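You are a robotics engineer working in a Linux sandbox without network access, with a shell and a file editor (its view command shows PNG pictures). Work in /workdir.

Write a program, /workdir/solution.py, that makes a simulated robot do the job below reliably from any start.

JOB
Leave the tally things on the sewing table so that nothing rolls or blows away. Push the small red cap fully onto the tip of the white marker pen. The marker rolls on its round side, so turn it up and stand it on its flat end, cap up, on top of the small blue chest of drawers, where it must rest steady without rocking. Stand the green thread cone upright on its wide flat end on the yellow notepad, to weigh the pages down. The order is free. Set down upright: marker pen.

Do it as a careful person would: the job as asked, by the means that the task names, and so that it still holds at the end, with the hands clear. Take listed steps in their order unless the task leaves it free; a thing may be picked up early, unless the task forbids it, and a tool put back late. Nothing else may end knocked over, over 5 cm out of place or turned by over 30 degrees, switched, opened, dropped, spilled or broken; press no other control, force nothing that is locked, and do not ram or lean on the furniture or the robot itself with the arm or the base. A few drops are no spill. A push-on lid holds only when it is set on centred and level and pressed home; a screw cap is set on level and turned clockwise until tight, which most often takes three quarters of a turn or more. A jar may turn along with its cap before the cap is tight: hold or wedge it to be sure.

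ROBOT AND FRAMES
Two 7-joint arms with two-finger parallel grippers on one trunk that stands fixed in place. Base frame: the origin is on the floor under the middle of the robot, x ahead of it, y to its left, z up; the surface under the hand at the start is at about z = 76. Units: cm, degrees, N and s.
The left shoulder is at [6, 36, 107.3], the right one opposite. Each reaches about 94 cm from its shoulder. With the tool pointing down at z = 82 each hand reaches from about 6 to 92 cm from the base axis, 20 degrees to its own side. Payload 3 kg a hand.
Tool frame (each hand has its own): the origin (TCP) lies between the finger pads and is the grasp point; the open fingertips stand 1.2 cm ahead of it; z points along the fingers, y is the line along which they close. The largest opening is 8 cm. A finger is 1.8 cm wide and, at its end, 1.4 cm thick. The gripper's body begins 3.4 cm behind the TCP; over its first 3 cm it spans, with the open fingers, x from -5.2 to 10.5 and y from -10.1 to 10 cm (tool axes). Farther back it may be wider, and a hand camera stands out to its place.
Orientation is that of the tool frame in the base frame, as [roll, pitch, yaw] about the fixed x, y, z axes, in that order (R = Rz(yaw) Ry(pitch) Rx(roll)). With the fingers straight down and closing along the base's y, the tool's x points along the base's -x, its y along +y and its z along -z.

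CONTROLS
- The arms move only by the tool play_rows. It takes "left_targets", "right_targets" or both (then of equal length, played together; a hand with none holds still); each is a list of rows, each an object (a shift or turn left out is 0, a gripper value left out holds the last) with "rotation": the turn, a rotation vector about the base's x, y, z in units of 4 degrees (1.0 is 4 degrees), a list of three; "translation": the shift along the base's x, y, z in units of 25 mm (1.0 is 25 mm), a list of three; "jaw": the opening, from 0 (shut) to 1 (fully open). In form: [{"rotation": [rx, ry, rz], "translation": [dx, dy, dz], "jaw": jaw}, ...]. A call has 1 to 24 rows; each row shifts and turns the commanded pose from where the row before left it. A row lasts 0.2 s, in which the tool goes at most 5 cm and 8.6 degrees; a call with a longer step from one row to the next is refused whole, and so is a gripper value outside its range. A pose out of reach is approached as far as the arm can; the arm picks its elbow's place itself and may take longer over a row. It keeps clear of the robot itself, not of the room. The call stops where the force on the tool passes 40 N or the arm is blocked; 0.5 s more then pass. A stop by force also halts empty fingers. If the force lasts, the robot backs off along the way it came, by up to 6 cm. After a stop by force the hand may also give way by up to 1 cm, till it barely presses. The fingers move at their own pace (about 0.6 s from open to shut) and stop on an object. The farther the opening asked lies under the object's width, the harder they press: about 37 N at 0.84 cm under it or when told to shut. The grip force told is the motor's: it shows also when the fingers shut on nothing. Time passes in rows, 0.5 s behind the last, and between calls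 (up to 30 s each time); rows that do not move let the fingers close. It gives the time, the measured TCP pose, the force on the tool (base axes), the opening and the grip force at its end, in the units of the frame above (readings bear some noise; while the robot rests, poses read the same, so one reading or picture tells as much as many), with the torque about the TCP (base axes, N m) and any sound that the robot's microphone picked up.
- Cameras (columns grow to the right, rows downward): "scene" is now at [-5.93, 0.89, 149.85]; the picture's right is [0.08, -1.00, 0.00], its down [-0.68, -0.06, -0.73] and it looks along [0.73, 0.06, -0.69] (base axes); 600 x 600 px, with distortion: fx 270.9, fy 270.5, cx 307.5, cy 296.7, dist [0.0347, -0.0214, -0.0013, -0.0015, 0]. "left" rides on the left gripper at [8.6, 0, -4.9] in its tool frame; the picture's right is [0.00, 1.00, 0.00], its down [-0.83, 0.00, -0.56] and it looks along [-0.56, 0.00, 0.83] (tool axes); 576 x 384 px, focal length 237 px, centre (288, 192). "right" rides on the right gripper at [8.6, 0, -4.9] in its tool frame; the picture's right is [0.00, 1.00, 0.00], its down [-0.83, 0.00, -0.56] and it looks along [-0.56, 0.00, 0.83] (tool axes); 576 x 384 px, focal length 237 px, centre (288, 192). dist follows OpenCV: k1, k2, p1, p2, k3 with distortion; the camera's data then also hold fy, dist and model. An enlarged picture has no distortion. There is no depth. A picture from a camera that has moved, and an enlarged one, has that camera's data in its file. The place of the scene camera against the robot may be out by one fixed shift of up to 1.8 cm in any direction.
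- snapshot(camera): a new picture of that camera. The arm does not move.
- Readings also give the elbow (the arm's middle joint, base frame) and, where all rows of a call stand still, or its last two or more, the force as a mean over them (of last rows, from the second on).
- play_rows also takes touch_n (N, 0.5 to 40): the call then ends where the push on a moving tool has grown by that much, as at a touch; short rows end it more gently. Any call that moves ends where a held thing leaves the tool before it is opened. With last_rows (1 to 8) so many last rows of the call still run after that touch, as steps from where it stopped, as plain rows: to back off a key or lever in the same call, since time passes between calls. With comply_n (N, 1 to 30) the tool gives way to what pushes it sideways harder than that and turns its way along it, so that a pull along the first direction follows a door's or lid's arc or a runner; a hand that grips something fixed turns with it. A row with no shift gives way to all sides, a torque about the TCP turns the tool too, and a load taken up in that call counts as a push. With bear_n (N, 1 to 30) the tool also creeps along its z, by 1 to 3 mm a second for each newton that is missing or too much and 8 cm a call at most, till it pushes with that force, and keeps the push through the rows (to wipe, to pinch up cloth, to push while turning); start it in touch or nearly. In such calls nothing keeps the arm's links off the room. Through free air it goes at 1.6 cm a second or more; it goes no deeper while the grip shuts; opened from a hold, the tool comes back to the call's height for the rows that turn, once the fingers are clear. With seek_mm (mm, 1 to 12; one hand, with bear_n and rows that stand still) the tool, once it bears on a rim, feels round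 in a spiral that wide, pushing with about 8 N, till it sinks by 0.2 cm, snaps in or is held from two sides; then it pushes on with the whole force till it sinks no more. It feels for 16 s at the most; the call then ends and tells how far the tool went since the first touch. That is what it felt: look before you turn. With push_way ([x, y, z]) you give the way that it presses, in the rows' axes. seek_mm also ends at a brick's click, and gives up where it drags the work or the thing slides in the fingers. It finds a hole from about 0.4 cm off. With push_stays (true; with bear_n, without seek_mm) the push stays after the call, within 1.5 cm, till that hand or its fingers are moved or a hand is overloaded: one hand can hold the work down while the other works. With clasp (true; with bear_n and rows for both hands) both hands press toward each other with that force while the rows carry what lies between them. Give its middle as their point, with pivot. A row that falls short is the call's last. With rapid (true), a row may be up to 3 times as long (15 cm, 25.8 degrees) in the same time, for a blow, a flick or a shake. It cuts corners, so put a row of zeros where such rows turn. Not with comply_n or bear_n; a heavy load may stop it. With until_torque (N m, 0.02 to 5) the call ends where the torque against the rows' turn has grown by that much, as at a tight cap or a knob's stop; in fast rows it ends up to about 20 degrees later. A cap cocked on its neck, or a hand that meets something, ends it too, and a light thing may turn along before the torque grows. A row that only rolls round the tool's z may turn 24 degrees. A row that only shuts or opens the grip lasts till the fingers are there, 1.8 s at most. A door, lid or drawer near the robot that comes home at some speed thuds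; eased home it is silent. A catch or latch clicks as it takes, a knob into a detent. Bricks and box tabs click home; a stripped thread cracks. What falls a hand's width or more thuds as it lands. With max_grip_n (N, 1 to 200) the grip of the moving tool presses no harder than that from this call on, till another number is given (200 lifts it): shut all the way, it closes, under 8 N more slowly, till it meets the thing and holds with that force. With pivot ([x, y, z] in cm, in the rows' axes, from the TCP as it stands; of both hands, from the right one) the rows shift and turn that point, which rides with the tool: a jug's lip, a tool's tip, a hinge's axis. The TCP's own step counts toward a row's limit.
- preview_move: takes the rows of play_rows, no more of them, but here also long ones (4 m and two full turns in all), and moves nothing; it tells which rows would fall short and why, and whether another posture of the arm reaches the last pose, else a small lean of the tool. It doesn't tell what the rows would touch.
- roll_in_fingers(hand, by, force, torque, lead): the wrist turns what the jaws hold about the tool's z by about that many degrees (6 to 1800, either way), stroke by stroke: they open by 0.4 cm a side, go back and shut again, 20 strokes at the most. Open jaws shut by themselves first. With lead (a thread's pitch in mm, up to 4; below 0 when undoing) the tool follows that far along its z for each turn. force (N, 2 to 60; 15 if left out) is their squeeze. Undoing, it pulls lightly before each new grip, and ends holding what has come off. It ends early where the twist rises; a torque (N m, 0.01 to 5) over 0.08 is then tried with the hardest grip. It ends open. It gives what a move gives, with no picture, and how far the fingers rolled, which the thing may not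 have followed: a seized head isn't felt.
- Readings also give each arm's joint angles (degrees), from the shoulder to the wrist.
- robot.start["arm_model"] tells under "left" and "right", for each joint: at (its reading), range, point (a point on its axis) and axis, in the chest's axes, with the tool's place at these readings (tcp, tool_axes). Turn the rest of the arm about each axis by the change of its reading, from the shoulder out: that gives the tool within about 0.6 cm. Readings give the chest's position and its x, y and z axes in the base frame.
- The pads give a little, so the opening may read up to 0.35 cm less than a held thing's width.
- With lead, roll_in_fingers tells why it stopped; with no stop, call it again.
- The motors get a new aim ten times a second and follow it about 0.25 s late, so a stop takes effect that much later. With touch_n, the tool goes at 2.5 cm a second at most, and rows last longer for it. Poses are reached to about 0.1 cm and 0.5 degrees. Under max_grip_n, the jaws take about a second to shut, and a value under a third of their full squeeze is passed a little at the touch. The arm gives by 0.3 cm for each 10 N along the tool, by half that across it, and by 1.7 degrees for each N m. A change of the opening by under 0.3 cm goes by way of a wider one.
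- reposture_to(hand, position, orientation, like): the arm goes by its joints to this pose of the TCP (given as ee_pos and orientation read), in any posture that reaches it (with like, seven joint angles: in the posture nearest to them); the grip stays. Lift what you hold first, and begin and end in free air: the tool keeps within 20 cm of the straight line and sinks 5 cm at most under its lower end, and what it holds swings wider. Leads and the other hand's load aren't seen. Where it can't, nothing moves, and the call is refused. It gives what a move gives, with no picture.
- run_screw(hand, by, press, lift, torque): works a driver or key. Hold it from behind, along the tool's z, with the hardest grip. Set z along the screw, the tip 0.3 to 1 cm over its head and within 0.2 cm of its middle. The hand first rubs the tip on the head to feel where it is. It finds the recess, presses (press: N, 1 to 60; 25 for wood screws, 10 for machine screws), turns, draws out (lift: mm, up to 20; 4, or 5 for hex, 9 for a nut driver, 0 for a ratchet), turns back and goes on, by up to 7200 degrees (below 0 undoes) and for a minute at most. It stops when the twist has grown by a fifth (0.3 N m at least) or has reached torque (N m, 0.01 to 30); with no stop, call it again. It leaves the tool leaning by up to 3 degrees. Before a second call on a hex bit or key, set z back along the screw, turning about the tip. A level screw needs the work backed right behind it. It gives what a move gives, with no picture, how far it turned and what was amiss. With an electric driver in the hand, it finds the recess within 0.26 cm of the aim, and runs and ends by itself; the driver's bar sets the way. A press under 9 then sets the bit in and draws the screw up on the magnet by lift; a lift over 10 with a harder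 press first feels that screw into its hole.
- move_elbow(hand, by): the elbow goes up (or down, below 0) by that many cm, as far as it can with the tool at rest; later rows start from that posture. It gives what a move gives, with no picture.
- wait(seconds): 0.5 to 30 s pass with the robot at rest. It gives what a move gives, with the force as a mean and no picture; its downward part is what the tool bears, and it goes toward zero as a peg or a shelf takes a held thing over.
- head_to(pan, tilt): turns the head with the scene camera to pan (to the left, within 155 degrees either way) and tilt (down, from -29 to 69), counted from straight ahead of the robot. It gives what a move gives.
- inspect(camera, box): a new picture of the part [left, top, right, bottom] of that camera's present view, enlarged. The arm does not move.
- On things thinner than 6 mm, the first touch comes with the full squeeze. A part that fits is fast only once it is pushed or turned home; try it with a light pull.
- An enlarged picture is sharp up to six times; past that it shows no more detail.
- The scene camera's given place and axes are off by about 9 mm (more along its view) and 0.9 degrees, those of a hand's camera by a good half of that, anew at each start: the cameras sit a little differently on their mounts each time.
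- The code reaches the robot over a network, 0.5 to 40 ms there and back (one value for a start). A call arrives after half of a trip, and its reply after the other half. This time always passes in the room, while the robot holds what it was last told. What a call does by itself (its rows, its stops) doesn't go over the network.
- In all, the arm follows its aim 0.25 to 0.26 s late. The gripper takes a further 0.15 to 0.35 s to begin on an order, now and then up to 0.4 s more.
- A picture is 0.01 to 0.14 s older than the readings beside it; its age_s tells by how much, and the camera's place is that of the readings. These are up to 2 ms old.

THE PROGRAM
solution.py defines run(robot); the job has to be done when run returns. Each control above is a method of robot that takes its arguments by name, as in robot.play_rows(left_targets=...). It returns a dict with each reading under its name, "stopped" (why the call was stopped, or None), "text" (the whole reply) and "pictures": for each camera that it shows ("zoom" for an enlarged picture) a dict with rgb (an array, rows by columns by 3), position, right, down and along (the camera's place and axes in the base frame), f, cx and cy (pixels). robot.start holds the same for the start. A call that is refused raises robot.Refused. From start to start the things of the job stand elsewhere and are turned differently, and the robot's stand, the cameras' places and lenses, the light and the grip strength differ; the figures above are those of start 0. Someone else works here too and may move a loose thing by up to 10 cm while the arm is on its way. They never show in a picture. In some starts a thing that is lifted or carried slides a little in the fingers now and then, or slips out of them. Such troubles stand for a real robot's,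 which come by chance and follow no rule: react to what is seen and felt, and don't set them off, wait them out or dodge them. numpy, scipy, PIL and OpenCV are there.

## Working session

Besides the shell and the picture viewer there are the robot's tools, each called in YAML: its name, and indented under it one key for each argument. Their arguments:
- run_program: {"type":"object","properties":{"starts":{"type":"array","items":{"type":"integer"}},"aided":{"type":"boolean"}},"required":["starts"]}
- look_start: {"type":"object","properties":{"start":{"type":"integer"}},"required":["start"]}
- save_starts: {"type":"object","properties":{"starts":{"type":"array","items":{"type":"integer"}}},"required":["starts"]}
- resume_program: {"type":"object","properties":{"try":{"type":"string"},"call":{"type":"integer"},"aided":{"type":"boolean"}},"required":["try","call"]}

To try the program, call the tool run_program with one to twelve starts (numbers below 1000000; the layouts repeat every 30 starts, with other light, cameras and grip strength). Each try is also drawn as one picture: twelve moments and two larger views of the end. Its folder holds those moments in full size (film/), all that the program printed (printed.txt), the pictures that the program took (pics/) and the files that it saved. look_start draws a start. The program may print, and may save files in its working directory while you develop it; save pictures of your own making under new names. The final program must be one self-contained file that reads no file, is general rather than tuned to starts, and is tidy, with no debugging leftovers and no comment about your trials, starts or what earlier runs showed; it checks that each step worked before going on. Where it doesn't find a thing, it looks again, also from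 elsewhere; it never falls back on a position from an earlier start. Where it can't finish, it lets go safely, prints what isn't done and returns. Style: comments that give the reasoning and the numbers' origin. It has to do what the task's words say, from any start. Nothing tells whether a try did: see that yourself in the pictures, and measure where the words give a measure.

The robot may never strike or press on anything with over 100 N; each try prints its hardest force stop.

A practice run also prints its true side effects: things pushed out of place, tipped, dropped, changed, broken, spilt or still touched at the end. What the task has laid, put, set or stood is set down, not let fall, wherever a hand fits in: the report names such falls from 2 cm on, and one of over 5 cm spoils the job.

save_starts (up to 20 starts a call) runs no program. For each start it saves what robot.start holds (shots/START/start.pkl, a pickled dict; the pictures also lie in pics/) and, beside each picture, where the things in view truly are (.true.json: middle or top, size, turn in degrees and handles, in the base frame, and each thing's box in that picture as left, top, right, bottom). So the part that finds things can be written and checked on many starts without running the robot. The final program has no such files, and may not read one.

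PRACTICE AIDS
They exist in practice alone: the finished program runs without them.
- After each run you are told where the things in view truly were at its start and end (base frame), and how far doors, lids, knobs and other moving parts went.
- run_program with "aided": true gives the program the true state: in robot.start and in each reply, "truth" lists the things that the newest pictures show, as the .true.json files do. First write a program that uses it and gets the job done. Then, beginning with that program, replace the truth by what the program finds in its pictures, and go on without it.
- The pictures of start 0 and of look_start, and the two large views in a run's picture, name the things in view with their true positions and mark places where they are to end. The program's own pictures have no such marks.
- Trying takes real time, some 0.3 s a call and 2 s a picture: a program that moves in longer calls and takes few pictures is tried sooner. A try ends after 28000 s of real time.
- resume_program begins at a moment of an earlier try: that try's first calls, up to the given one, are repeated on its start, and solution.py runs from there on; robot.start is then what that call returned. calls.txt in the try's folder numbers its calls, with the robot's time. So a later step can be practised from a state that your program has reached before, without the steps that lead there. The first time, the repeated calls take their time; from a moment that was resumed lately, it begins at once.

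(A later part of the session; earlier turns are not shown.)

View /workdir/runs/043_start614/film.png

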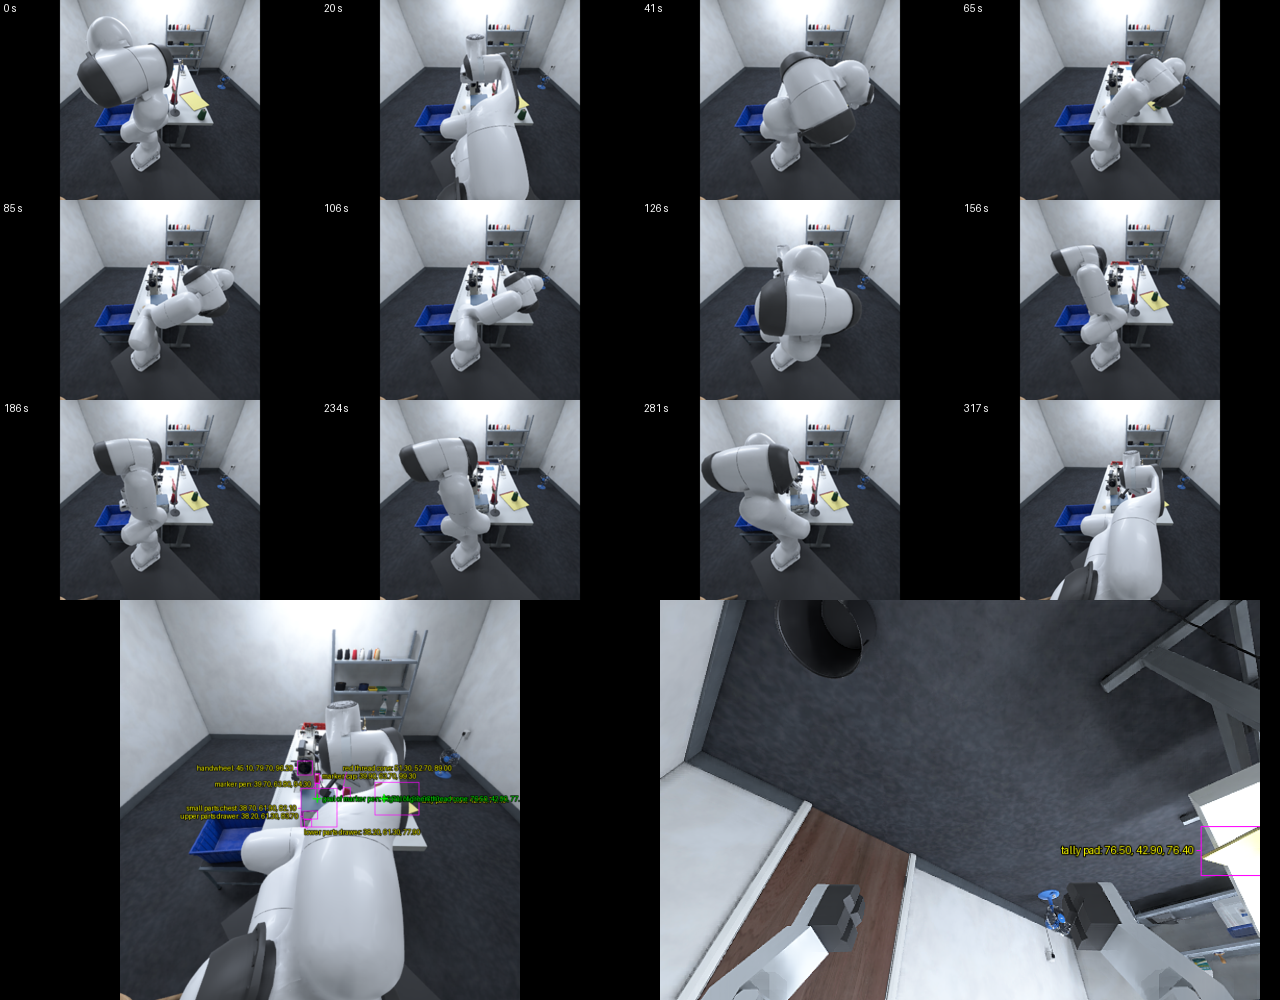

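View /workdir/runs/043_start619/film.png

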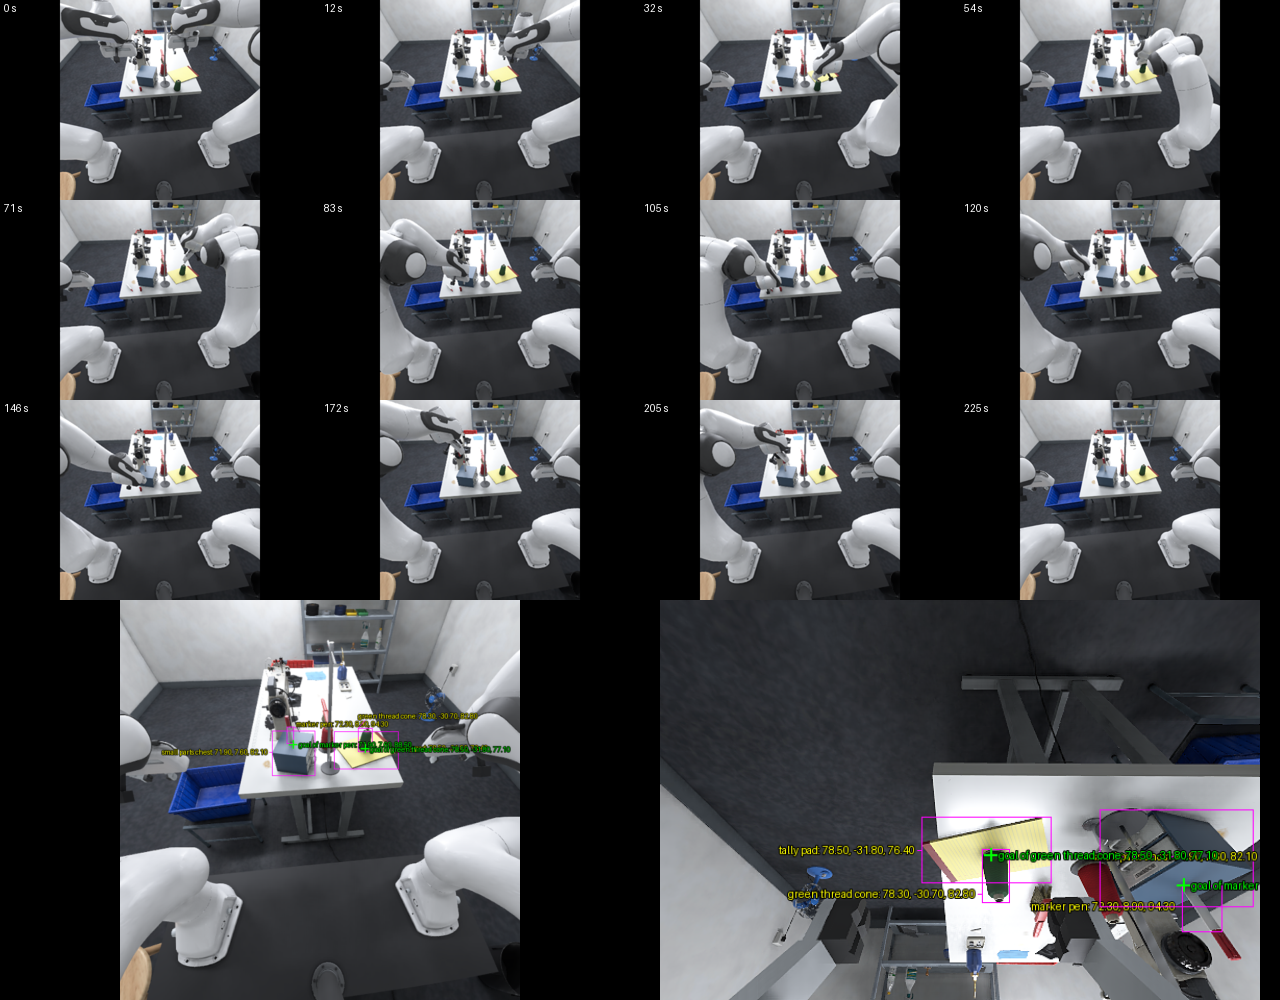

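```bash
cd /workdir && ls runs/043_start614 && head -5 runs/043_start614/calls.txt | cut -c1-250; for s in 614 619; do echo == $s; cat runs/043_start$s/printed.txt; grep -n -i "touch\|stop" runs/043_start$s/calls.txt | cut -c1-200 | head -40; done
```

```text
calls.txt
film
film.png
pics
printed.txt
solution.py
1 0.8 s snapshot
2 1.0 s inspect
3 3.0 s inspect
4 5.0 s inspect
5 7.3 s inspect
== 614
Trying again: the left arm met something on its way
Trying again: the cone slipped out of the fingers
Trying again: the left arm finds no free way
Trying again: the marker slipped out of the fingers
Done.
== 619
Trying again: the right arm met something on its way
Done.
```

```bash
cd /workdir && sed -n 420,1000p solution.py
```

```text
def freedom_at_rest(shape, pose):
    return ROLLING if shape in (CAP, PEN) and not stands(pose) else ON_SURFACE


def resting_poses(shape, view, pixel, floor):
    """The ways in which a thing may stand or lie on a floor and show at a pixel."""
    clipped = shape in (CAP, PEN)
    headings = range(0, 360, 90) if clipped else (0,) if shape.radius else range(0, 360, 30)
    poses = [shape.resting(floor, heading, False) for heading in headings]
    if shape.radius:
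        spins = (-60, 60) if clipped else (0,)      # a lying cap rolls until its clip is down
        poses += [shape.resting(floor, heading, True) @ make_pose(turn=spin * UP)
                  for heading in range(0, 360, 30) for spin in spins]
    for pose in poses:
        place = view.at_height(pixel, apply(pose, shape.middle)[2])
        if place is not None:
            yield shifted(pose, place * (1, 1, 0))


def centred(shape, pose, view, pixel):
    """A pose moved on its level so that the centre of its outline falls on a pixel."""
    moments, z = cv2.moments(view.drawn(shape, pose)), apply(pose, shape.middle)[2]
    centre = np.array([moments["m10"], moments["m01"]]) / max(moments["m00"], 1)
    wanted, got = view.at_height(pixel, z), view.at_height(centre, z)
    return pose if wanted is None or got is None else shifted(pose, wanted - got)


def find_table(views, weights):
    """The table's frame: origin in the middle of its near edge, x into the table.

    The views are laid flat on the table's level, bright counting for the table and dark (the
    floor) against it; a pattern of the near edge and both sides is then slid and turned over their
    mean.  In a sum the far parts, which more cameras see, would outweigh the near edge.
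    """
    half = 150
    xs = np.arange(-half, half + 1.0)
    grid = np.stack([*np.meshgrid(xs, xs), np.full((len(xs), len(xs)), TABLE_Z)], axis=-1)
    evidence, witnesses = np.zeros((2, *grid.shape[:2]), np.float32)
    for view, weight in zip(views, weights):
        pixels, depth = view.project(grid)
        u, v = np.moveaxis(np.clip(np.rint(pixels), 0, view.size - 1).astype(int), -1, 0)
        seen = view.shows(pixels) & (depth > 5) & (view.clear[v, u] > 0)
        light = view.rgb.min(2)[v, u]
        if seen.any():
            white = np.percentile(light[seen], 90)
            evidence += weight * seen * np.clip((light / white - 0.47) * 8, -1, 1)
            witnesses += weight * seen
    evidence /= np.maximum(witnesses, min(weights))
    band, depth, side = 5, 50, int(TABLE_WIDTH / 2)
    pattern = -np.ones((2 * (side + band), depth + band), np.float32)
    pattern[band:-band, band:] = 1
    pattern[2 * band:-2 * band, 2 * band:] = 0
    origin = np.array([band - 0.5, band + side - 0.5])

    def match(yaw):
        matrix = cv2.getRotationMatrix2D((half, half), yaw, 1)
        scores = cv2.matchTemplate(cv2.warpAffine(evidence, matrix, evidence.shape), pattern, cv2.TM_CCORR)
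        scores[:, :half] = scores[:, half + 90:] = 0    # the near edge is ahead and within reach
        _, score, _, corner = cv2.minMaxLoc(scores)
        return score, yaw, np.array(corner) + origin - half

    rough = max(match(yaw) for yaw in range(-100, 101, 2))[1]
    _, yaw, place = max(match(yaw) for yaw in rough + np.arange(-2, 2.1, 0.5))
    return make_pose(turn=yaw * UP) @ make_pose((*place, TABLE_Z))




# ---------------------------------------------------------------- the arms

# The hand and wrist as balls in the tool frame: x, y, z, radius.  They fill the stated bounds of
# the gripper's body, with its camera, wrist and forearm as they show in the pictures.
HAND_BALLS = ([(0, y, z, 2.4) for y in (-8, -4, 0, 4, 8) for z in (-6, -10)]
              + [(x, y, -4.5, 1.1) for x in (-1, 1) for y in (-9.2, 9.2)]       # the palm's corners
              + [(-3.2, 0, -6.8, 2.4), (4.8, 0, -7.5, 2.4), (8.7, 0, -6.6, 2.4), (0, -7, -14, 2.5),
                 (0, 7, -14, 2.5), (0, 0, -15, 4.6), (0, 0, -20, 5), (0, 0, -25, 5.5)])
LOAD_BALLS = 5
EASY_POSTURE = (0, -25, 0, 145, 0, 60, 0)       # elbow up, fingers down, 40 cm before the shoulder
CAMERA_PLACE = (8.6, 0, -4.9)                   # given with the robot

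# Pushes that end a move.  The force readings scatter by 0.5 N, so 1.5 N is the least that tells a
# touch; longer moves need more against false alarms, and the pad gives way at about 3 N.
GRAZE, TOUCH, BUMP, FIRM = 1.5, 2.0, 2.5, 4.0


def tool_balls(opening, load=None, grip=None):
    """The hand with its fingers at an opening, and with a thing held at a pose in the tool frame."""
    balls = HAND_BALLS + [(0, side * (opening / 2 + out), z, radius) for side in (-1, 1)
                          for out, z, radius in ((0.7, 0.3, 0.9), (1.0, -1.2, 1.1), (1.2, -2.8, 1.3))]
    if load:
        heights = np.linspace(0.6 * load.radius, load.length - load.radius, LOAD_BALLS)
        balls = balls + [(*apply(grip, height * UP), load.radius) for height in heights]
    return np.array(balls, float)


def placed(poses, balls):
    """Balls carried by each of many poses."""
    centres = balls[:, :3] @ poses[:, :3, :3].swapaxes(1, 2) + poses[:, None, :3, 3]
    return np.concatenate([centres, np.broadcast_to(balls[:, 3:], (*centres.shape[:2], 1))], axis=2)


def differences(starts, goals):
    """Shifts and turns (in radians) that lead from many poses to their goals."""
    turns = Rotation.from_matrix(goals[:, :3, :3] @ starts[:, :3, :3].swapaxes(1, 2))
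    return goals[:, :3, 3] - starts[:, :3, 3], turns.as_rotvec()


class Arm:
    """One arm: its controls, its latest readings, what it holds, and a model of its joints."""

    def __init__(self, robot, side):
        self.robot, self.side = robot, side
        self.outwards = 1 if side == "left" else -1
        self.load = self.grip = None    # the thing held, and its pose in the tool frame
        self.lost_at = None             # where the hand was when a thing last slipped out
        self.heard, self.knocks = [], 0
        self.read(robot.start)

        model = robot.start["arm_model"][side]
        trunk = np.array(robot.start["chest position"])
        self.points, self.axes = model["point"] + trunk, np.array([unit(a) for a in model["axis"]])
        self.zero, self.limits = np.array(model["at"]), np.transpose(model["range"]).astype(float)
        self.limits[0, 3] = 30      # at 27 degrees the elbow is straight and the arm loses its way
        self.tool = np.eye(4)
        self.tool[:3] = np.transpose([*model["tool_axes"], model["tcp"] + trunk])
        self.twists = np.zeros((7, 4, 4))
        for twist, axis, point in zip(self.twists, self.axes, self.points):
            twist[:3] = np.cross(axis, [*np.eye(3), -point]).T
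        self.shoulder = self.points[0]

        # The forearm is a tube up from the wrist, with a plate on the side of the robot's middle.
        elbow, wrist = self.points[3:5]
        along = self.axes[4] * np.sign(self.axes[4] @ (elbow - wrist))
        plate = -7.5 * self.outwards * self.axes[5]
        self.elbow_ball = np.array([(*elbow, 9.0)])
        self.forearm_balls = np.array([(*(wrist + d * along), 6.0) for d in (0, 8, 16, 24, 32)]
                                      + [(*(wrist + d * along + plate), 5.5) for d in (0, 8, 16)])

    def links(self, joints):
        """For many sets of joint angles: how far each link has moved, and then the tool's pose."""
        angles = np.radians(joints - self.zero)[:, :, None, None]
        turns = np.eye(4) + np.sin(angles) * self.twists + (1 - np.cos(angles)) * (self.twists @ self.twists)
        links = list(itertools.accumulate(turns.swapaxes(0, 1), np.matmul))
        return np.stack(links + [links[-1] @ self.tool], axis=1)

    def balls(self, joints, on_tool):
        links = self.links(joints)
        return np.concatenate([placed(links[:, 3], self.elbow_ball), placed(links[:, 4], self.forearm_balls),
                               placed(links[:, 7], on_tool)], axis=1)

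    def solve(self, joints, goals, rounds):
        """Joint angles for many goals, and which were reached.

        Damped least squares with 30 cm counting as one radian picks the elbow as the robot does.
        """
        for remaining in range(rounds, -1, -1):
            links = self.links(joints)
            shifts, turns = differences(links[:, 7], goals)
            errors = np.c_[shifts / 30, turns]
            if not remaining:
                return joints, np.linalg.norm(errors, axis=1) < 0.005
            axes = np.einsum("nkij,kj->nki", links[:, :7, :3, :3], self.axes)
            points = np.einsum("nkij,kj->nki", links[:, :7, :3, :3], self.points) + links[:, :7, :3, 3]
            rates = np.concatenate([np.cross(axes, links[:, 7:, :3, 3] - points) / 30, axes], axis=2)
            damped = rates.swapaxes(1, 2) @ rates + 1e-3 * np.eye(6)
            steps = np.degrees(rates @ np.linalg.solve(damped, errors[..., None]))[..., 0]
            steps /= np.maximum(1, abs(steps).max(1, keepdims=True) / 20)
            joints = np.clip(joints + steps, *self.limits)

    def read(self, reply):
        self.pose = make_pose(reply[f"{self.side}_ee_pos"])
        self.pose[:3, :3] = Rotation.from_euler("xyz", reply[f"{self.side}_orientation"], degrees=True).as_matrix()
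        self.joints = np.array(reply[f"{self.side}_joint angles"], float)
        self.opening, self.stopped = reply[f"{self.side}_opening"], reply["stopped"]
        self.heard += [line for line in reply["text"].splitlines() if line.startswith("heard")]

    def play(self, rows, **options):
        self.read(self.robot.play_rows(**{f"{self.side}_targets": rows}, **options))
        if self.load and self.opening < self.load.radius:
            lost, self.load, self.lost_at = self.load, None, self.pose[:3, 3]
            raise Setback(f"the {lost.name} slipped out of the fingers")

    def set_opening(self, opening):
        if abs(opening - self.opening) > 0.3:
            self.play([{"jaw": opening / FULL_OPENING}])

    def slide(self, goal, pace, **options):
        """A straight move at some cm a row (and twice that in degrees); says if it was stopped."""
        shift, turn = (d[0] for d in differences(self.pose[None], goal[None]))
        turn = np.degrees(turn)
        count = int(max(np.linalg.norm(shift) / pace, np.linalg.norm(turn) / max(2 * pace, 1))) + 1
        row = {"translation": (shift / count / 2.5).tolist(), "rotation": (turn / count / 4).tolist()}
        for done in range(0, count, 24):
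            self.play([row] * min(24, count - done), **options)
            if self.stopped:
                return True
        return False

    def move(self, goal, pace=4.0):
        """A move through free air.

        Rows may be 5 cm and 8.6 degrees long.  With a load it goes by touch, and so at a crawl:
        a thing that has slid down in the fingers then pushes nothing away, and none is flung.
        """
        if self.feel(goal, min(pace, 2.0), BUMP) if self.load else self.slide(goal, pace):
            self.knocks += not self.load
            raise Setback(f"the {self.side} arm met something on its way")
        if np.linalg.norm(self.pose[:3, 3] - goal[:3, 3]) > 1 or angle_between(self.pose[:3, 0], goal[:3, 0]) > 4:
            raise Setback(f"the {self.side} arm fell short of its goal")

    def feel(self, goal, pace, force):
        """A move that ends at a touch; says if there was one.  It overshoots by about one row."""
        return self.slide(goal, pace, touch_n=force)


# ---------------------------------------------------------------- planning

def block(pose, low, high, margin):
    """An obstacle: a box between two corners in a pose's frame, padded all round."""
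    return np.linalg.inv(pose @ make_pose(np.add(low, high) / 2)), np.subtract(high, low) / 2, margin


def rod(start, end, radius):
    along = end - start
    return block(swung(make_pose(start), along, start), (0, 0, 0), np.linalg.norm(along) * UP, radius)


class Rehearsal:
    """Prices postures and straight moves of an arm, many at a time; infinity rules one out.

    One unit is a step of 3 cm in free air.  Coming within 4 cm of an obstacle or 15 degrees of a
    joint's end costs extra, since neither the model nor the things' places are exact.  A load is
    best kept low and away from the table's edges, in case it slips.
    """

    def __init__(self, arm, blocks, table, opening, load=None, grip=None):
        self.arm, self.on_tool, self.loaded = arm, tool_balls(opening, load, grip), load is not None
        self.to_table = np.linalg.inv(table)
        frames, self.halves, self.margins = (np.array(column) for column in zip(*blocks))
        self.axes, self.origins = frames[:, :3, :3].reshape(-1, 3).T, frames[:, :3, 3]
        # An arm that is too close to something already may still move away from it.
        self.least = np.minimum(self.gaps(arm.balls(arm.joints[None], self.on_tool))[0] - 0.1, 0)

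    def distances(self, points):
        local = (points @ self.axes).reshape(*points.shape[:-1], -1, 3) + self.origins
        outside = np.maximum(abs(local) - self.halves, 0)
        return np.sqrt(np.einsum("...i,...i", outside, outside)) - self.margins

    def edge_distance(self, points):
        x, y, _ = apply(self.to_table, points).T
        return np.minimum(x, TABLE_WIDTH / 2 - abs(y))

    def gaps(self, balls):
        gaps = self.distances(balls[..., :3]) - balls[..., 3:]
        if self.loaded:     # a load goes by touch, and needs less room
            gaps[:, -LOAD_BALLS:] = np.maximum(gaps[:, -LOAD_BALLS:], 2.5 * gaps[:, -LOAD_BALLS:])
        return gaps.min(1)

    def strain(self, joints):
        balls = self.arm.balls(joints, self.on_tool)
        gaps = self.gaps(balls)
        leeway = np.minimum(joints - self.arm.limits[0], self.arm.limits[1] - joints)
        cost = 8 * (np.maximum(1 - gaps / 4, 0) ** 2).sum(1) + 5 * (np.maximum(1 - leeway / 15, 0) ** 2).sum(1)
        if self.loaded:
            middles = balls[:, -LOAD_BALLS:, :3].mean(1)
            cost += 0.3 * (middles[:, 2] - TABLE_Z) + 2 * np.maximum(10 - self.edge_distance(middles), 0)
        return np.where((gaps > self.least).all(1) & (leeway > 0).all(1), cost, np.inf)

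    def sweep(self, joints, goals, costs):
        """The joint angles after straight moves, and the costs so far with theirs added."""
        joints, costs = joints.copy(), np.array(costs, float)
        starts = self.arm.links(joints)[:, 7]
        shifts, turns = differences(starts, goals)
        counts = np.maximum(np.linalg.norm(shifts, axis=1) / 3, np.linalg.norm(turns, axis=1) / 0.12) // 1 + 1
        for step in itertools.count(1):
            going = np.flatnonzero((counts >= step) & np.isfinite(costs))
            if not len(going):
                return joints, costs
            share, aims = step / counts[going, None], starts[going]
            aims[:, :3, 3] += share * shifts[going]
            aims[:, :3, :3] = Rotation.from_rotvec(share * turns[going]).as_matrix() @ aims[:, :3, :3]
< truncated lines 283-336 >
...         break
        parents = [tree[k] for k in random.integers(len(tree), size=60)]
        stops = np.array([waypoint(arm, node[1], postures[random.choice(chosen)], random) for node in parents])
        joints, totals = far.sweep(np.array([node[1] for node in parents]), stops, [node[0] for node in parents])
        fresh = [(totals[k], joints[k], parents[k][2] + [stops[k]])
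                 for k in np.argsort(totals)[:25] if np.isfinite(totals[k])]
        tree = tree + fresh
    return best[1]


def waypoint(arm, posture, goal, random):
    """A random pose between three postures: a given one, the goal's and the easy one.

    Its place, height and turn are drawn apart, so that a way can rise first.  The turn is drawn
    among the joint angles, so that a wound-up wrist goes the long way round.
    """
    postures = np.array([posture, goal, EASY_POSTURE])
    across, rising, turning = random.dirichlet((0.5, 0.5, 0.1 if arm.load else 0.25), 3)
    *poses, stop = arm.links(np.vstack([postures, turning @ postures]))[:, 7]
    places, scatter = np.array(poses)[:, :3, 3], random.uniform(0, 1.3)
    stop[:2, 3] = across @ places[:, :2] + random.normal(0, 7 * scatter, 2)
    stop[2, 3] = rising @ places[:, 2] + random.uniform(0, 20 * scatter)
    return turned(stop, scatter * random.normal(0, (8, 8, 20)), stop[:3, 3])


# ---------------------------------------------------------------- what is where

# The table and what is fixed to it, in its frame and as measured in the pictures: two corners of a
# box, and a padding that includes 1.5 cm for the error of that frame.
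FIXTURES = (((0, -90, -10), (150, 90, 0), 0.0),             # top, widened over the trolley beside it
            ((15, -4, 0), (15, -4, 53), 2.5),               # thread stand: pole and crossbar,
            ((5, -4, 50), (25, -4, 50), 2.5),
            ((5.5, -6.5, 7), (10.5, -1.5, 7), 3.2),         # the empty disc and its pin,
            ((8, -4, 7), (8, -4, 15), 2.0),
            ((20, -6, 7), (24, -2, 16), 4.0),               # the disc with the red cone
            ((35, 15.5, 16), (38.5, 23.5, 24.5), 1.5),      # handwheel
            ((38, 13, 0), (90, 28, 30), 1.5))               # sewing machine
RED_FIXTURES = ((22, -4, 10), (22, -4, 13), (22, -4, 16), (58, -7, 2), (66, -7, 2))     # that cone, and the brush
HANDLES = ((8, -3.5, 1), (10.5, 3.5, 8.5), 0.3)     # in the chest's frame
WORK_AREA = ((0, -40, 0), (60, 40, 12.5), 1.0)      # kept clear of while a thing is unaccounted for
FLOORS = (TABLE_Z, TABLE_Z + PAD_SIZE[2], TABLE_Z + CHEST_SIZE[2])
# From 28 cm a hand's camera takes in some 40 cm of table, so views of these spots cover the work area.
SURVEY_SPOTS = ((12, 22), (12, -22), (32, -22), (30, 20), (10, 0), (50, -20), (30, 35), (45, 0))


class Room:
    """What is known of the table and the loose things on it, and the ways to learn more."""

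    def __init__(self, robot):
        self.robot = robot
        self.arms = [Arm(robot, "left"), Arm(robot, "right")]
        self.random = np.random.default_rng(0)
        pictures = robot.start["pictures"]
        self.cameras = {name: Camera(pictures[name]) for name in ("left", "right", "scene")}
        # The head's camera counts half, as its place is twice as uncertain.
        self.table = find_table([self.view(name, pictures[name]) for name in self.cameras], (1, 1, 0.5))
        self.things = [CHEST, PAD, CONE, CAP, MARKER]   # each is sought before what may be taken for it
        self.poses = {}         # of those that are found and not held
        self.given_up = set()   # those that a whole search did not find
        self.drawer_sides = (0, 180)    # both count until the chest's front or back has been seen
        self.restlessness = 0   # a random price on each choice, so that a mistake is not repeated

    def missing(self):
        held = [arm.load for arm in self.arms]
        return [shape for shape in self.things if shape not in (*self.poses, *held, *self.given_up)]

    def middle(self, shape):
        return apply(self.poses[shape], shape.middle)

    def inset(self, point, support):
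        """How far a point lies within the edges of the chest's or the pad's top."""
        return (support.high - abs(apply(np.linalg.inv(self.poses[support]), point)))[:2].min()

    def floor_under(self, shape, pose):
        """The height of what would carry a thing at a pose; None beside the table or out of reach."""
        point = apply(pose, shape.length / 2 * UP)
        for support in (CHEST, PAD):
            if shape.radius and support in self.poses and self.inset(point, support) > 0:
                return TABLE_Z + support.high[2]
        x, y, _ = apply(np.linalg.inv(self.table), point)
        return TABLE_Z if -3 < x < 53 and abs(y) < TABLE_WIDTH / 2 + 3 else None

    # ---- moving about

    def blocks(self, arm, touching=None):
        """All that an arm has to keep clear of, and where a missing thing might be."""
        blocks = [block(self.table, *fixture) for fixture in FIXTURES + (WORK_AREA,) * bool(self.missing())]
        for shape, pose in self.poses.items():
            if not shape.radius:
                lost_on_top = PEN.length * (shape is CHEST and bool({MARKER, PEN} & set(self.missing())))
                blocks.append(block(pose, shape.low, shape.high + lost_on_top * UP, 0.3 * (shape is CHEST)))
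            elif shape is not touching:
                blocks.append(rod(*apply(pose, np.outer((0.5 * shape.radius, shape.length - 0.7 * shape.radius), UP)),
                                  shape.radius + 0.3))
        if CHEST in self.poses:
            blocks += [block(self.poses[CHEST] @ make_pose(turn=yaw * UP), *HANDLES) for yaw in self.drawer_sides]
        other = self.arms[arm is self.arms[0]]
        elbow, wrist = other.balls(other.joints[None], tool_balls(0))[0, :2, :3]
        return blocks + [rod(other.shoulder, elbow, 10), rod(elbow, wrist, 13), rod(wrist, other.pose[:3, 3], 12),
                         rod(arm.shoulder, arm.shoulder - 40 * UP, 10)]

    def rehearsals(self, arm, opening, load=None, grip=None, touching=None):
        """One for the way there, and one for the last moves, which are meant to touch something."""
        return (Rehearsal(arm, self.blocks(arm), self.table, opening, load, grip),
                Rehearsal(arm, self.blocks(arm, touching), self.table, opening))

    def go(self, arm, options, costs, touching=None):
        """Takes the arm to the first pose of the best option, and gives that option's index."""
        opening = loose(arm.opening) if arm.load else arm.opening
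        costs = costs + self.random.uniform(0, self.restlessness, len(options))
        found = len(options) and plan(*self.rehearsals(arm, opening, arm.load, arm.grip, touching),
                                      np.array(options), costs, self.random)
        if not found:
            raise NoWay(f"the {arm.side} arm finds no free way")
        for pose in found[1]:
            arm.move(pose)
        return found[0]

    def withdraw(self, arm):
        """Takes an empty hand straight up or back, out from among the things, and opens it."""
        rise = max(TABLE_Z + 17 - arm.pose[2, 3], 5)
        ways = np.array([[shifted(arm.pose, rise * UP)], [backed_off(arm.pose, 8)], [shifted(arm.pose, 5 * UP)]])
        rehearsal = self.rehearsals(arm, arm.opening)[0]
        free = np.isfinite(rehearsal.follow(np.tile(arm.joints, (3, 1)), ways, np.zeros(3)))
        arm.feel(ways[free.argmax() if free.any() else -1, 0], 2.0, 2 * FIRM)
        arm.set_opening(FULL_OPENING)

    def shift_load(self, arm):
        """Raises a held thing off whatever it may touch, and turns it to get another background."""
        arm.feel(shifted(arm.pose, 2 * UP), 0.5, FIRM)
        self.go(arm, [[turned(arm.pose, yaw * UP, arm.pose[:3, 3])] for yaw in (-25, 25, 0)], np.array([0, 0, 50]))

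    def park(self, arm):
        """Out of the other arm's way and well over the things, with the table in the camera's view."""
        places = np.array(list(itertools.product((32, 24, 40), (40, 30, 52, 64), (110, 104, 118))))
        options = [[tool_pose(place * (1, arm.outwards, 1), 0, 10)] for place in places]
        self.go(arm, options, np.linalg.norm(places - places[0], axis=1))

    def look(self, arm, point, distance, swing=0, tilt=15):
        """Shows the camera a point, as near to a wished view as the arm and the room allow.

        The fingers fill the lower third of the picture, so the point is brought to the middle of
        the rest, which is 22 degrees from the fingers' direction.
        """
        ways = np.array(list(itertools.product(range(-80, 81, 20), range(0, 61, 15), (0, 5, 12))))
        bearing = heading_of(point - arm.shoulder)
        aside = max(np.tan(np.radians(22)) * (distance - CAMERA_PLACE[2]) - CAMERA_PLACE[0], 0)
        tools = np.array([tool_pose(point, bearing + yaw, pitch) @ make_pose((aside, 0, -distance - more))
                          for yaw, pitch, more in ways])
        lenses = np.array([apply(tool, CAMERA_PLACE) for tool in tools])
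        lines = point + np.linspace(0.3, 1, 15)[:, None] * (lenses[:, None] - point)
        hidden = (self.rehearsals(arm, 0)[0].distances(lines) < 0).any(1).sum(1)
        self.go(arm, tools[:, None], abs(ways - (swing, tilt, 0)) @ (0.8, 0.8, 3) + 50 * hidden)

    def red_backdrop(self, shape, tools, poses):
        """A price for each view from a tool pose in which a red thing would be lost against more red."""
        lenses = np.array([apply(tool, [CAMERA_PLACE]) for tool in tools])
        points = np.outer(np.linspace(shape.low[2], shape.high[2], 3), UP)
        rays = np.array([apply(pose, points) for pose in poses]) - lenses
        rays /= np.linalg.norm(rays, axis=2, keepdims=True)
        to_red = apply(self.table, RED_FIXTURES)[:, None, None] - lenses
        along = np.maximum((to_red * rays).sum(3, keepdims=True), 0)
        aside = np.linalg.norm(to_red - along * rays, axis=3).min((0, 2))
        return 60 * (shape.colour == "red") * (aside < 6)      # both things' half widths, at the far one

    def nearest_arm(self, *points):
        """The empty-handed arm with the shortest reach to some points."""
        return min((arm for arm in self.arms if not arm.load),
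                   key=lambda arm: np.linalg.norm(np.array(points) - arm.shoulder, axis=1).max())

    # ---- seeing

    def view(self, name, picture, with_load=True):
        """A picture in which the arms, and mostly what they hold, count as hiding the rest."""
        balls = []
        for arm in self.arms:
            on_tool = tool_balls(arm.opening, arm.load if with_load else None, arm.grip)
            balls += [*placed(arm.pose[None], on_tool)[0], *arm.balls(arm.joints[None], on_tool[:0])[0]]
            if arm.load is CAP and not with_load and MARKER in self.poses:      # red behind red has no edge
                balls += [(*apply(self.poses[MARKER], z * UP), 0.6) for z in np.linspace(BARREL_TOP, 12, 5)]
        return View(picture, self.cameras[name], balls)

    def snapshot(self, name, with_load=True):
        return self.view(name, self.robot.snapshot(camera=name)["pictures"][name], with_load)

    def close_up(self, name, wide, shape, pose, with_load=True):
        """An enlargement, up to the six times that stay sharp, of a thing and 1 cm around it."""
        pixel, depth = wide.project(apply(pose, shape.middle))
        share = max(2 * wide.f * (shape.reach + 1) / depth / wide.size.min(), 1 / 6)
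        if share > 0.7:
            return wide
        half = share * wide.size / 2
        centre = np.clip(pixel, half, wide.size - half)
        box = np.rint([*(centre - half), *(centre + half)]).astype(int).tolist()
        return self.view(name, self.robot.inspect(camera=name, box=box)["pictures"]["zoom"], with_load)

    def guesses(self, shape, wide, pixel, area):
        """Poses of a thing at rest that would roughly explain a patch of its colour."""
        poses = [centred(shape, pose, wide, pixel) for floor in FLOORS
                 for pose in resting_poses(shape, wide, pixel, floor)
                 if self.floor_under(shape, pose) == floor and 0.3 < area / (wide.drawn(shape, pose).sum() + 1) < 2.5]
        return [pose for pose in poses if wide.overlap(shape, pose) > 0.3]

    def candidates(self, shape, wide):
        """Lists of poses to try for a thing: where it was, then one list for each unclaimed patch."""
        if shape in self.poses and wide.overlap(shape, self.poses[shape], expected=True) > 0.15:
            yield [self.poses[shape]]
        claims = [wide.drawn(other, pose) for other, pose in self.poses.items()
                  if other is not shape and other.colour == shape.colour]
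        for pixel, area in wide.blobs(shape.colour):
            if not any(claim[round(pixel[1]), round(pixel[0])] for claim in claims):
                yield self.guesses(shape, wide, pixel, area)

    def sight(self, shape, name, wide):
        """Measures a thing in a camera's present view; gives the picture that showed it, or None.

        A right pose in a clear view overlaps by 0.9 to 0.99, so from about there on no other is tried.
        """
        known, best, found = self.poses.get(shape), shape.match, None
        enough = 0.6 if known is None or shape.radius else 0.3
        convincing = 0.84 * (shape.colour == "red")     # bits of the brush or the pad's binding reach 0.8
        for guesses in filter(None, self.candidates(shape, wide)):
            view = self.close_up(name, wide, shape, guesses[0])
            for guess in sorted(guesses, key=lambda pose: -view.overlap(shape, pose))[:7]:
                pose = fit(shape, guess, [view], freedom_at_rest(shape, guess))
                # A part of the outline confirms a thing where it was, but does not place it anew.
                stayed = guess is known and np.linalg.norm(pose[:3, 3] - known[:3, 3]) < 1.5
                toppled = known is not None and stands(known) and not stands(pose)
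                overlap = view.overlap(shape, pose, stayed) + 0.015 * stayed - 0.05 * toppled
                if overlap > best and (stayed or overlap > convincing and view.share_seen(shape, pose) > enough):
                    best, found, self.poses[shape] = overlap, view, pose
                if best > 0.97:
                    break
            if best > 0.88:
                break
        if shape is CAP and best > 0.88 and not stands(self.poses[CAP]):
            self.poses[CAP] = mouth_checked(self.poses[CAP], found)
        if shape is CHEST and best > 0.85:
            ways = [self.poses[CHEST] @ make_pose(turn=yaw * UP) for yaw in (0, 180)]
            overlaps = [found.overlap(CHEST, way) for way in ways]
            if np.ptp(overlaps) > 0.05:
                self.poses[CHEST], self.drawer_sides = ways[np.argmax(overlaps)], (0,)
        return found

    def search(self, name):
        """Seeks all missing things in a camera's present view."""
```

```bash
cd /workdir && for s in 614 619; do echo == $s; awk 'NR>=25 && NR<=100' runs/043_start$s/calls.txt | tr '\n' ';' | cut -c1-2500; echo; ls runs/043_start$s/pics | grep png | tr '\n' ' ' | cut -c1-2500; echo; done; cat dev/pic.py; cat dev/mont.py
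```

```text
== 614
25 34.1 s snapshot;26 34.2 s inspect;27 36.1 s play_rows;28 36.1 s snapshot;29 36.2 s inspect;30 39.0 s play_rows;31 39.0 s snapshot;32 39.1 s inspect;33 41.1 s play_rows;34 41.1 s snapshot;35 41.1 s inspect;36 44.2 s play_rows;37 44.2 s snapshot;38 44.3 s inspect;39 45.1 s play_rows;40 45.1 s snapshot;41 45.2 s inspect;42 48.2 s play_rows;43 49.9 s play_rows;44 50.0 s snapshot;45 51.8 s play_rows;46 51.8 s snapshot;47 51.9 s inspect;48 54.0 s play_rows;49 54.0 s snapshot;50 54.1 s inspect;51 59.2 s play_rows;52 61.6 s play_rows;53 63.2 s play_rows;54 65.1 s play_rows;55 65.1 s snapshot;56 65.2 s inspect;57 71.6 s play_rows;58 74.2 s play_rows;59 75.7 s play_rows;60 75.7 s snapshot;61 76.0 s inspect;62 78.4 s play_rows;63 80.8 s play_rows;64 80.9 s snapshot;65 80.9 s inspect;66 82.6 s play_rows;67 82.6 s snapshot;68 82.7 s inspect;69 85.2 s play_rows;70 85.2 s snapshot;71 85.3 s inspect;72 86.9 s play_rows;73 86.9 s snapshot;74 87.0 s inspect;75 90.0 s play_rows;76 91.8 s play_rows;77 91.8 s snapshot;78 93.5 s play_rows;79 93.5 s snapshot;80 93.5 s inspect;81 95.8 s play_rows;82 95.8 s snapshot;83 95.8 s inspect;84 99.4 s play_rows;85 99.4 s snapshot;86 99.6 s snapshot;87 99.6 s inspect;88 100.6 s play_rows;89 100.6 s snapshot;90 100.6 s inspect;91 102.2 s play_rows;92 104.5 s play_rows;93 105.6 s play_rows;94 107.7 s play_rows;95 107.7 s snapshot;96 107.8 s inspect;97 108.7 s play_rows;98 112.1 s play_rows;99 112.9 s play_rows;100 116.2 s play_rows;

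000_left.png 000_right.png 000_scene.png 001_left.png 002_zoom.png 003_zoom.png 004_zoom.png 005_zoom.png 007_zoom.png 008_zoom.png 009_zoom.png 011_right.png 013_left.png 018_left.png 019_zoom.png 023_left.png 024_zoom.png 026_left.png 027_zoom.png 030_left.png 031_zoom.png 033_left.png 034_zoom.png 036_left.png 037_zoom.png 040_left.png 041_zoom.png 043_left.png 044_zoom.png 046_left.png 047_zoom.png 051_left.png 053_left.png 054_zoom.png 057_left.png 058_zoom.png 065_left.png 066_zoom.png 071_left.png 072_zoom.png 076_left.png 077_zoom.png 079_left.png 080_zoom.png 083_left.png 084_zoom.png 086_left.png 087_zoom.png 091_left.png 093_left.png 094_zoom.png 096_left.png 097_zoom.png 100_left.png 101_left.png 102_zoom.png 104_left.png 105_zoom.png 111_left.png 112_zoom.png 121_left.png 122_zoom.png 125_left.png 126_zoom.png 130_left.png 131_zoom.png 132_zoom.png 134_left.png 135_zoom.png 139_left.png 140_zoom.png 143_left.png 144_zoom.png 148_left.png 149_zoom.png 151_left.png 152_zoom.png 158_left.png 159_zoom.png 161_left.png 162_zoom.png 167_left.png 168_zoom.png 172_left.png 173_zoom.png 176_left.png 177_zoom.png 181_left.png 182_zoom.png 184_left.png 185_zoom.png 190_left.png 191_zoom.png 194_left.png 195_zoom.png 199_left.png 200_left.png 201_zoom.png 203_left.png 204_zoom.png 210_left.png 211_zoom.png 215_left.png 216_zoom.png 220_left.png 221_zoom.png 223_left.png 224_zoom.png 227_left.png 229_left.png 230_zoom.png 232_left.png 233_zoom.png 237_left.png 238_zoom.png 239_left.png 240_zoom.png 241_zoom.png 244_left.png 245_zoom.png 263_left.png 264_zoom.png 265_left.png 269_left.png 270_zoom.png 275_left.png 276_zoom.png 282_left.png 283_zoom.png 

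== 619
25 24.7 s play_rows;26 24.8 s snapshot;27 24.9 s inspect;28 26.0 s play_rows;29 26.0 s snapshot;30 26.1 s inspect;31 27.9 s play_rows;32 27.9 s snapshot;33 28.0 s inspect;34 31.9 s play_rows;35 32.0 s snapshot;36 32.1 s inspect;37 33.0 s play_rows;38 33.0 s snapshot;39 33.1 s inspect;40 36.2 s play_rows;41 37.9 s play_rows;42 37.9 s snapshot;43 39.8 s play_rows;44 39.8 s snapshot;45 42.0 s play_rows;46 42.1 s snapshot;47 53.8 s play_rows;48 53.9 s snapshot;49 54.1 s snapshot;50 55.0 s play_rows;51 55.1 s snapshot;52 56.8 s play_rows;53 58.3 s play_rows;54 60.3 s play_rows;55 60.3 s snapshot;56 62.6 s play_rows;57 62.6 s snapshot;58 62.8 s snapshot;59 62.9 s inspect;60 63.8 s play_rows;61 63.8 s snapshot;62 63.9 s inspect;63 65.4 s play_rows;64 67.4 s play_rows;65 68.5 s play_rows;66 70.7 s play_rows;67 70.7 s snapshot;68 70.8 s inspect;69 74.0 s play_rows;70 76.7 s play_rows;71 76.7 s snapshot;72 76.8 s inspect;73 78.8 s play_rows;74 78.8 s snapshot;75 78.8 s inspect;76 81.0 s play_rows;77 81.0 s snapshot;78 81.1 s inspect;79 83.3 s play_rows;80 83.3 s snapshot;81 83.4 s inspect;82 91.7 s play_rows;83 91.7 s snapshot;84 91.8 s inspect;85 94.0 s play_rows;86 94.1 s snapshot;87 94.1 s inspect;88 95.5 s play_rows;89 98.4 s play_rows;90 98.5 s snapshot;91 98.5 s inspect;92 99.4 s play_rows;93 99.5 s snapshot;94 99.5 s inspect;95 102.6 s play_rows;96 104.6 s play_rows;97 108.2 s play_rows;98 109.5 s play_rows;99 109.5 s snapshot;100 109.6 s inspect;

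000_left.png 000_right.png 000_scene.png 001_left.png 002_zoom.png 003_zoom.png 004_zoom.png 005_zoom.png 007_zoom.png 012_right.png 013_zoom.png 014_zoom.png 016_right.png 017_zoom.png 020_right.png 021_zoom.png 023_right.png 024_zoom.png 026_right.png 027_zoom.png 030_right.png 031_zoom.png 033_right.png 034_zoom.png 036_right.png 037_zoom.png 040_right.png 041_zoom.png 043_right.png 044_zoom.png 048_right.png 050_right.png 052_right.png 055_right.png 056_right.png 058_right.png 063_right.png 065_right.png 066_right.png 067_zoom.png 069_right.png 070_zoom.png 077_right.png 078_zoom.png 082_left.png 083_zoom.png 085_left.png 086_zoom.png 088_left.png 089_zoom.png 092_left.png 093_zoom.png 096_left.png 097_zoom.png 099_left.png 100_zoom.png 104_left.png 105_zoom.png 107_left.png 108_zoom.png 114_left.png 115_zoom.png 118_left.png 119_zoom.png 125_left.png 126_left.png 127_zoom.png 129_left.png 130_zoom.png 136_left.png 137_zoom.png 141_left.png 142_zoom.png 144_left.png 145_zoom.png 147_left.png 148_zoom.png 152_left.png 154_left.png 155_zoom.png 157_left.png 158_zoom.png 161_left.png 162_zoom.png 163_left.png 164_zoom.png 166_left.png 167_zoom.png 187_left.png 188_zoom.png 189_left.png 192_left.png 193_zoom.png 196_right.png 197_zoom.png 201_left.png 202_zoom.png 

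# picture file for a call number (snapshot/inspect calls), by counting
import sys,glob,os
def pics(run):
    calls=[l.split() for l in open(f'/workdir/runs/{run}/calls.txt')]
    fs=sorted(f for f in glob.glob(f'/workdir/runs/{run}/pics/*.png') if not os.path.basename(f).startswith('000'))
    fs.sort(key=lambda f:int(os.path.basename(f).split('_')[0]))
    want=[int(c[0]) for c in calls if c[3] in('snapshot','inspect','head_to')]
    return dict(zip(want,fs)),len(want),len(fs)
if __name__=='__main__':
    out=[]
    for a in sys.argv[1:]:
        run,ns=a.split(':'); m,nw,nf=pics(run)
        if nw!=nf: print('count differs',run,nw,nf,file=sys.stderr)
        out+=[m[max(k for k in m if k<=int(n))] for n in ns.split(',')]
    print(' '.join(out))
import sys
from PIL import Image
out,cols,w=sys.argv[1],int(sys.argv[2]),int(sys.argv[3]); fs=sys.argv[4:]
ims=[Image.open(f).convert('RGB') for f in fs]
ims=[m.resize((w,int(m.height*w/m.width)),Image.LANCZOS) for m in ims]
rows=[ims[i:i+cols] for i in range(0,len(ims),cols)]
W=Image.new('RGB',(cols*w,sum(max(m.height for m in r) for r in rows))); y=0
for r in rows:
    for i,m in enumerate(r): W.paste(m,(i*w,y))
    y+=max(m.height for m in r)
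W.save(out)
```

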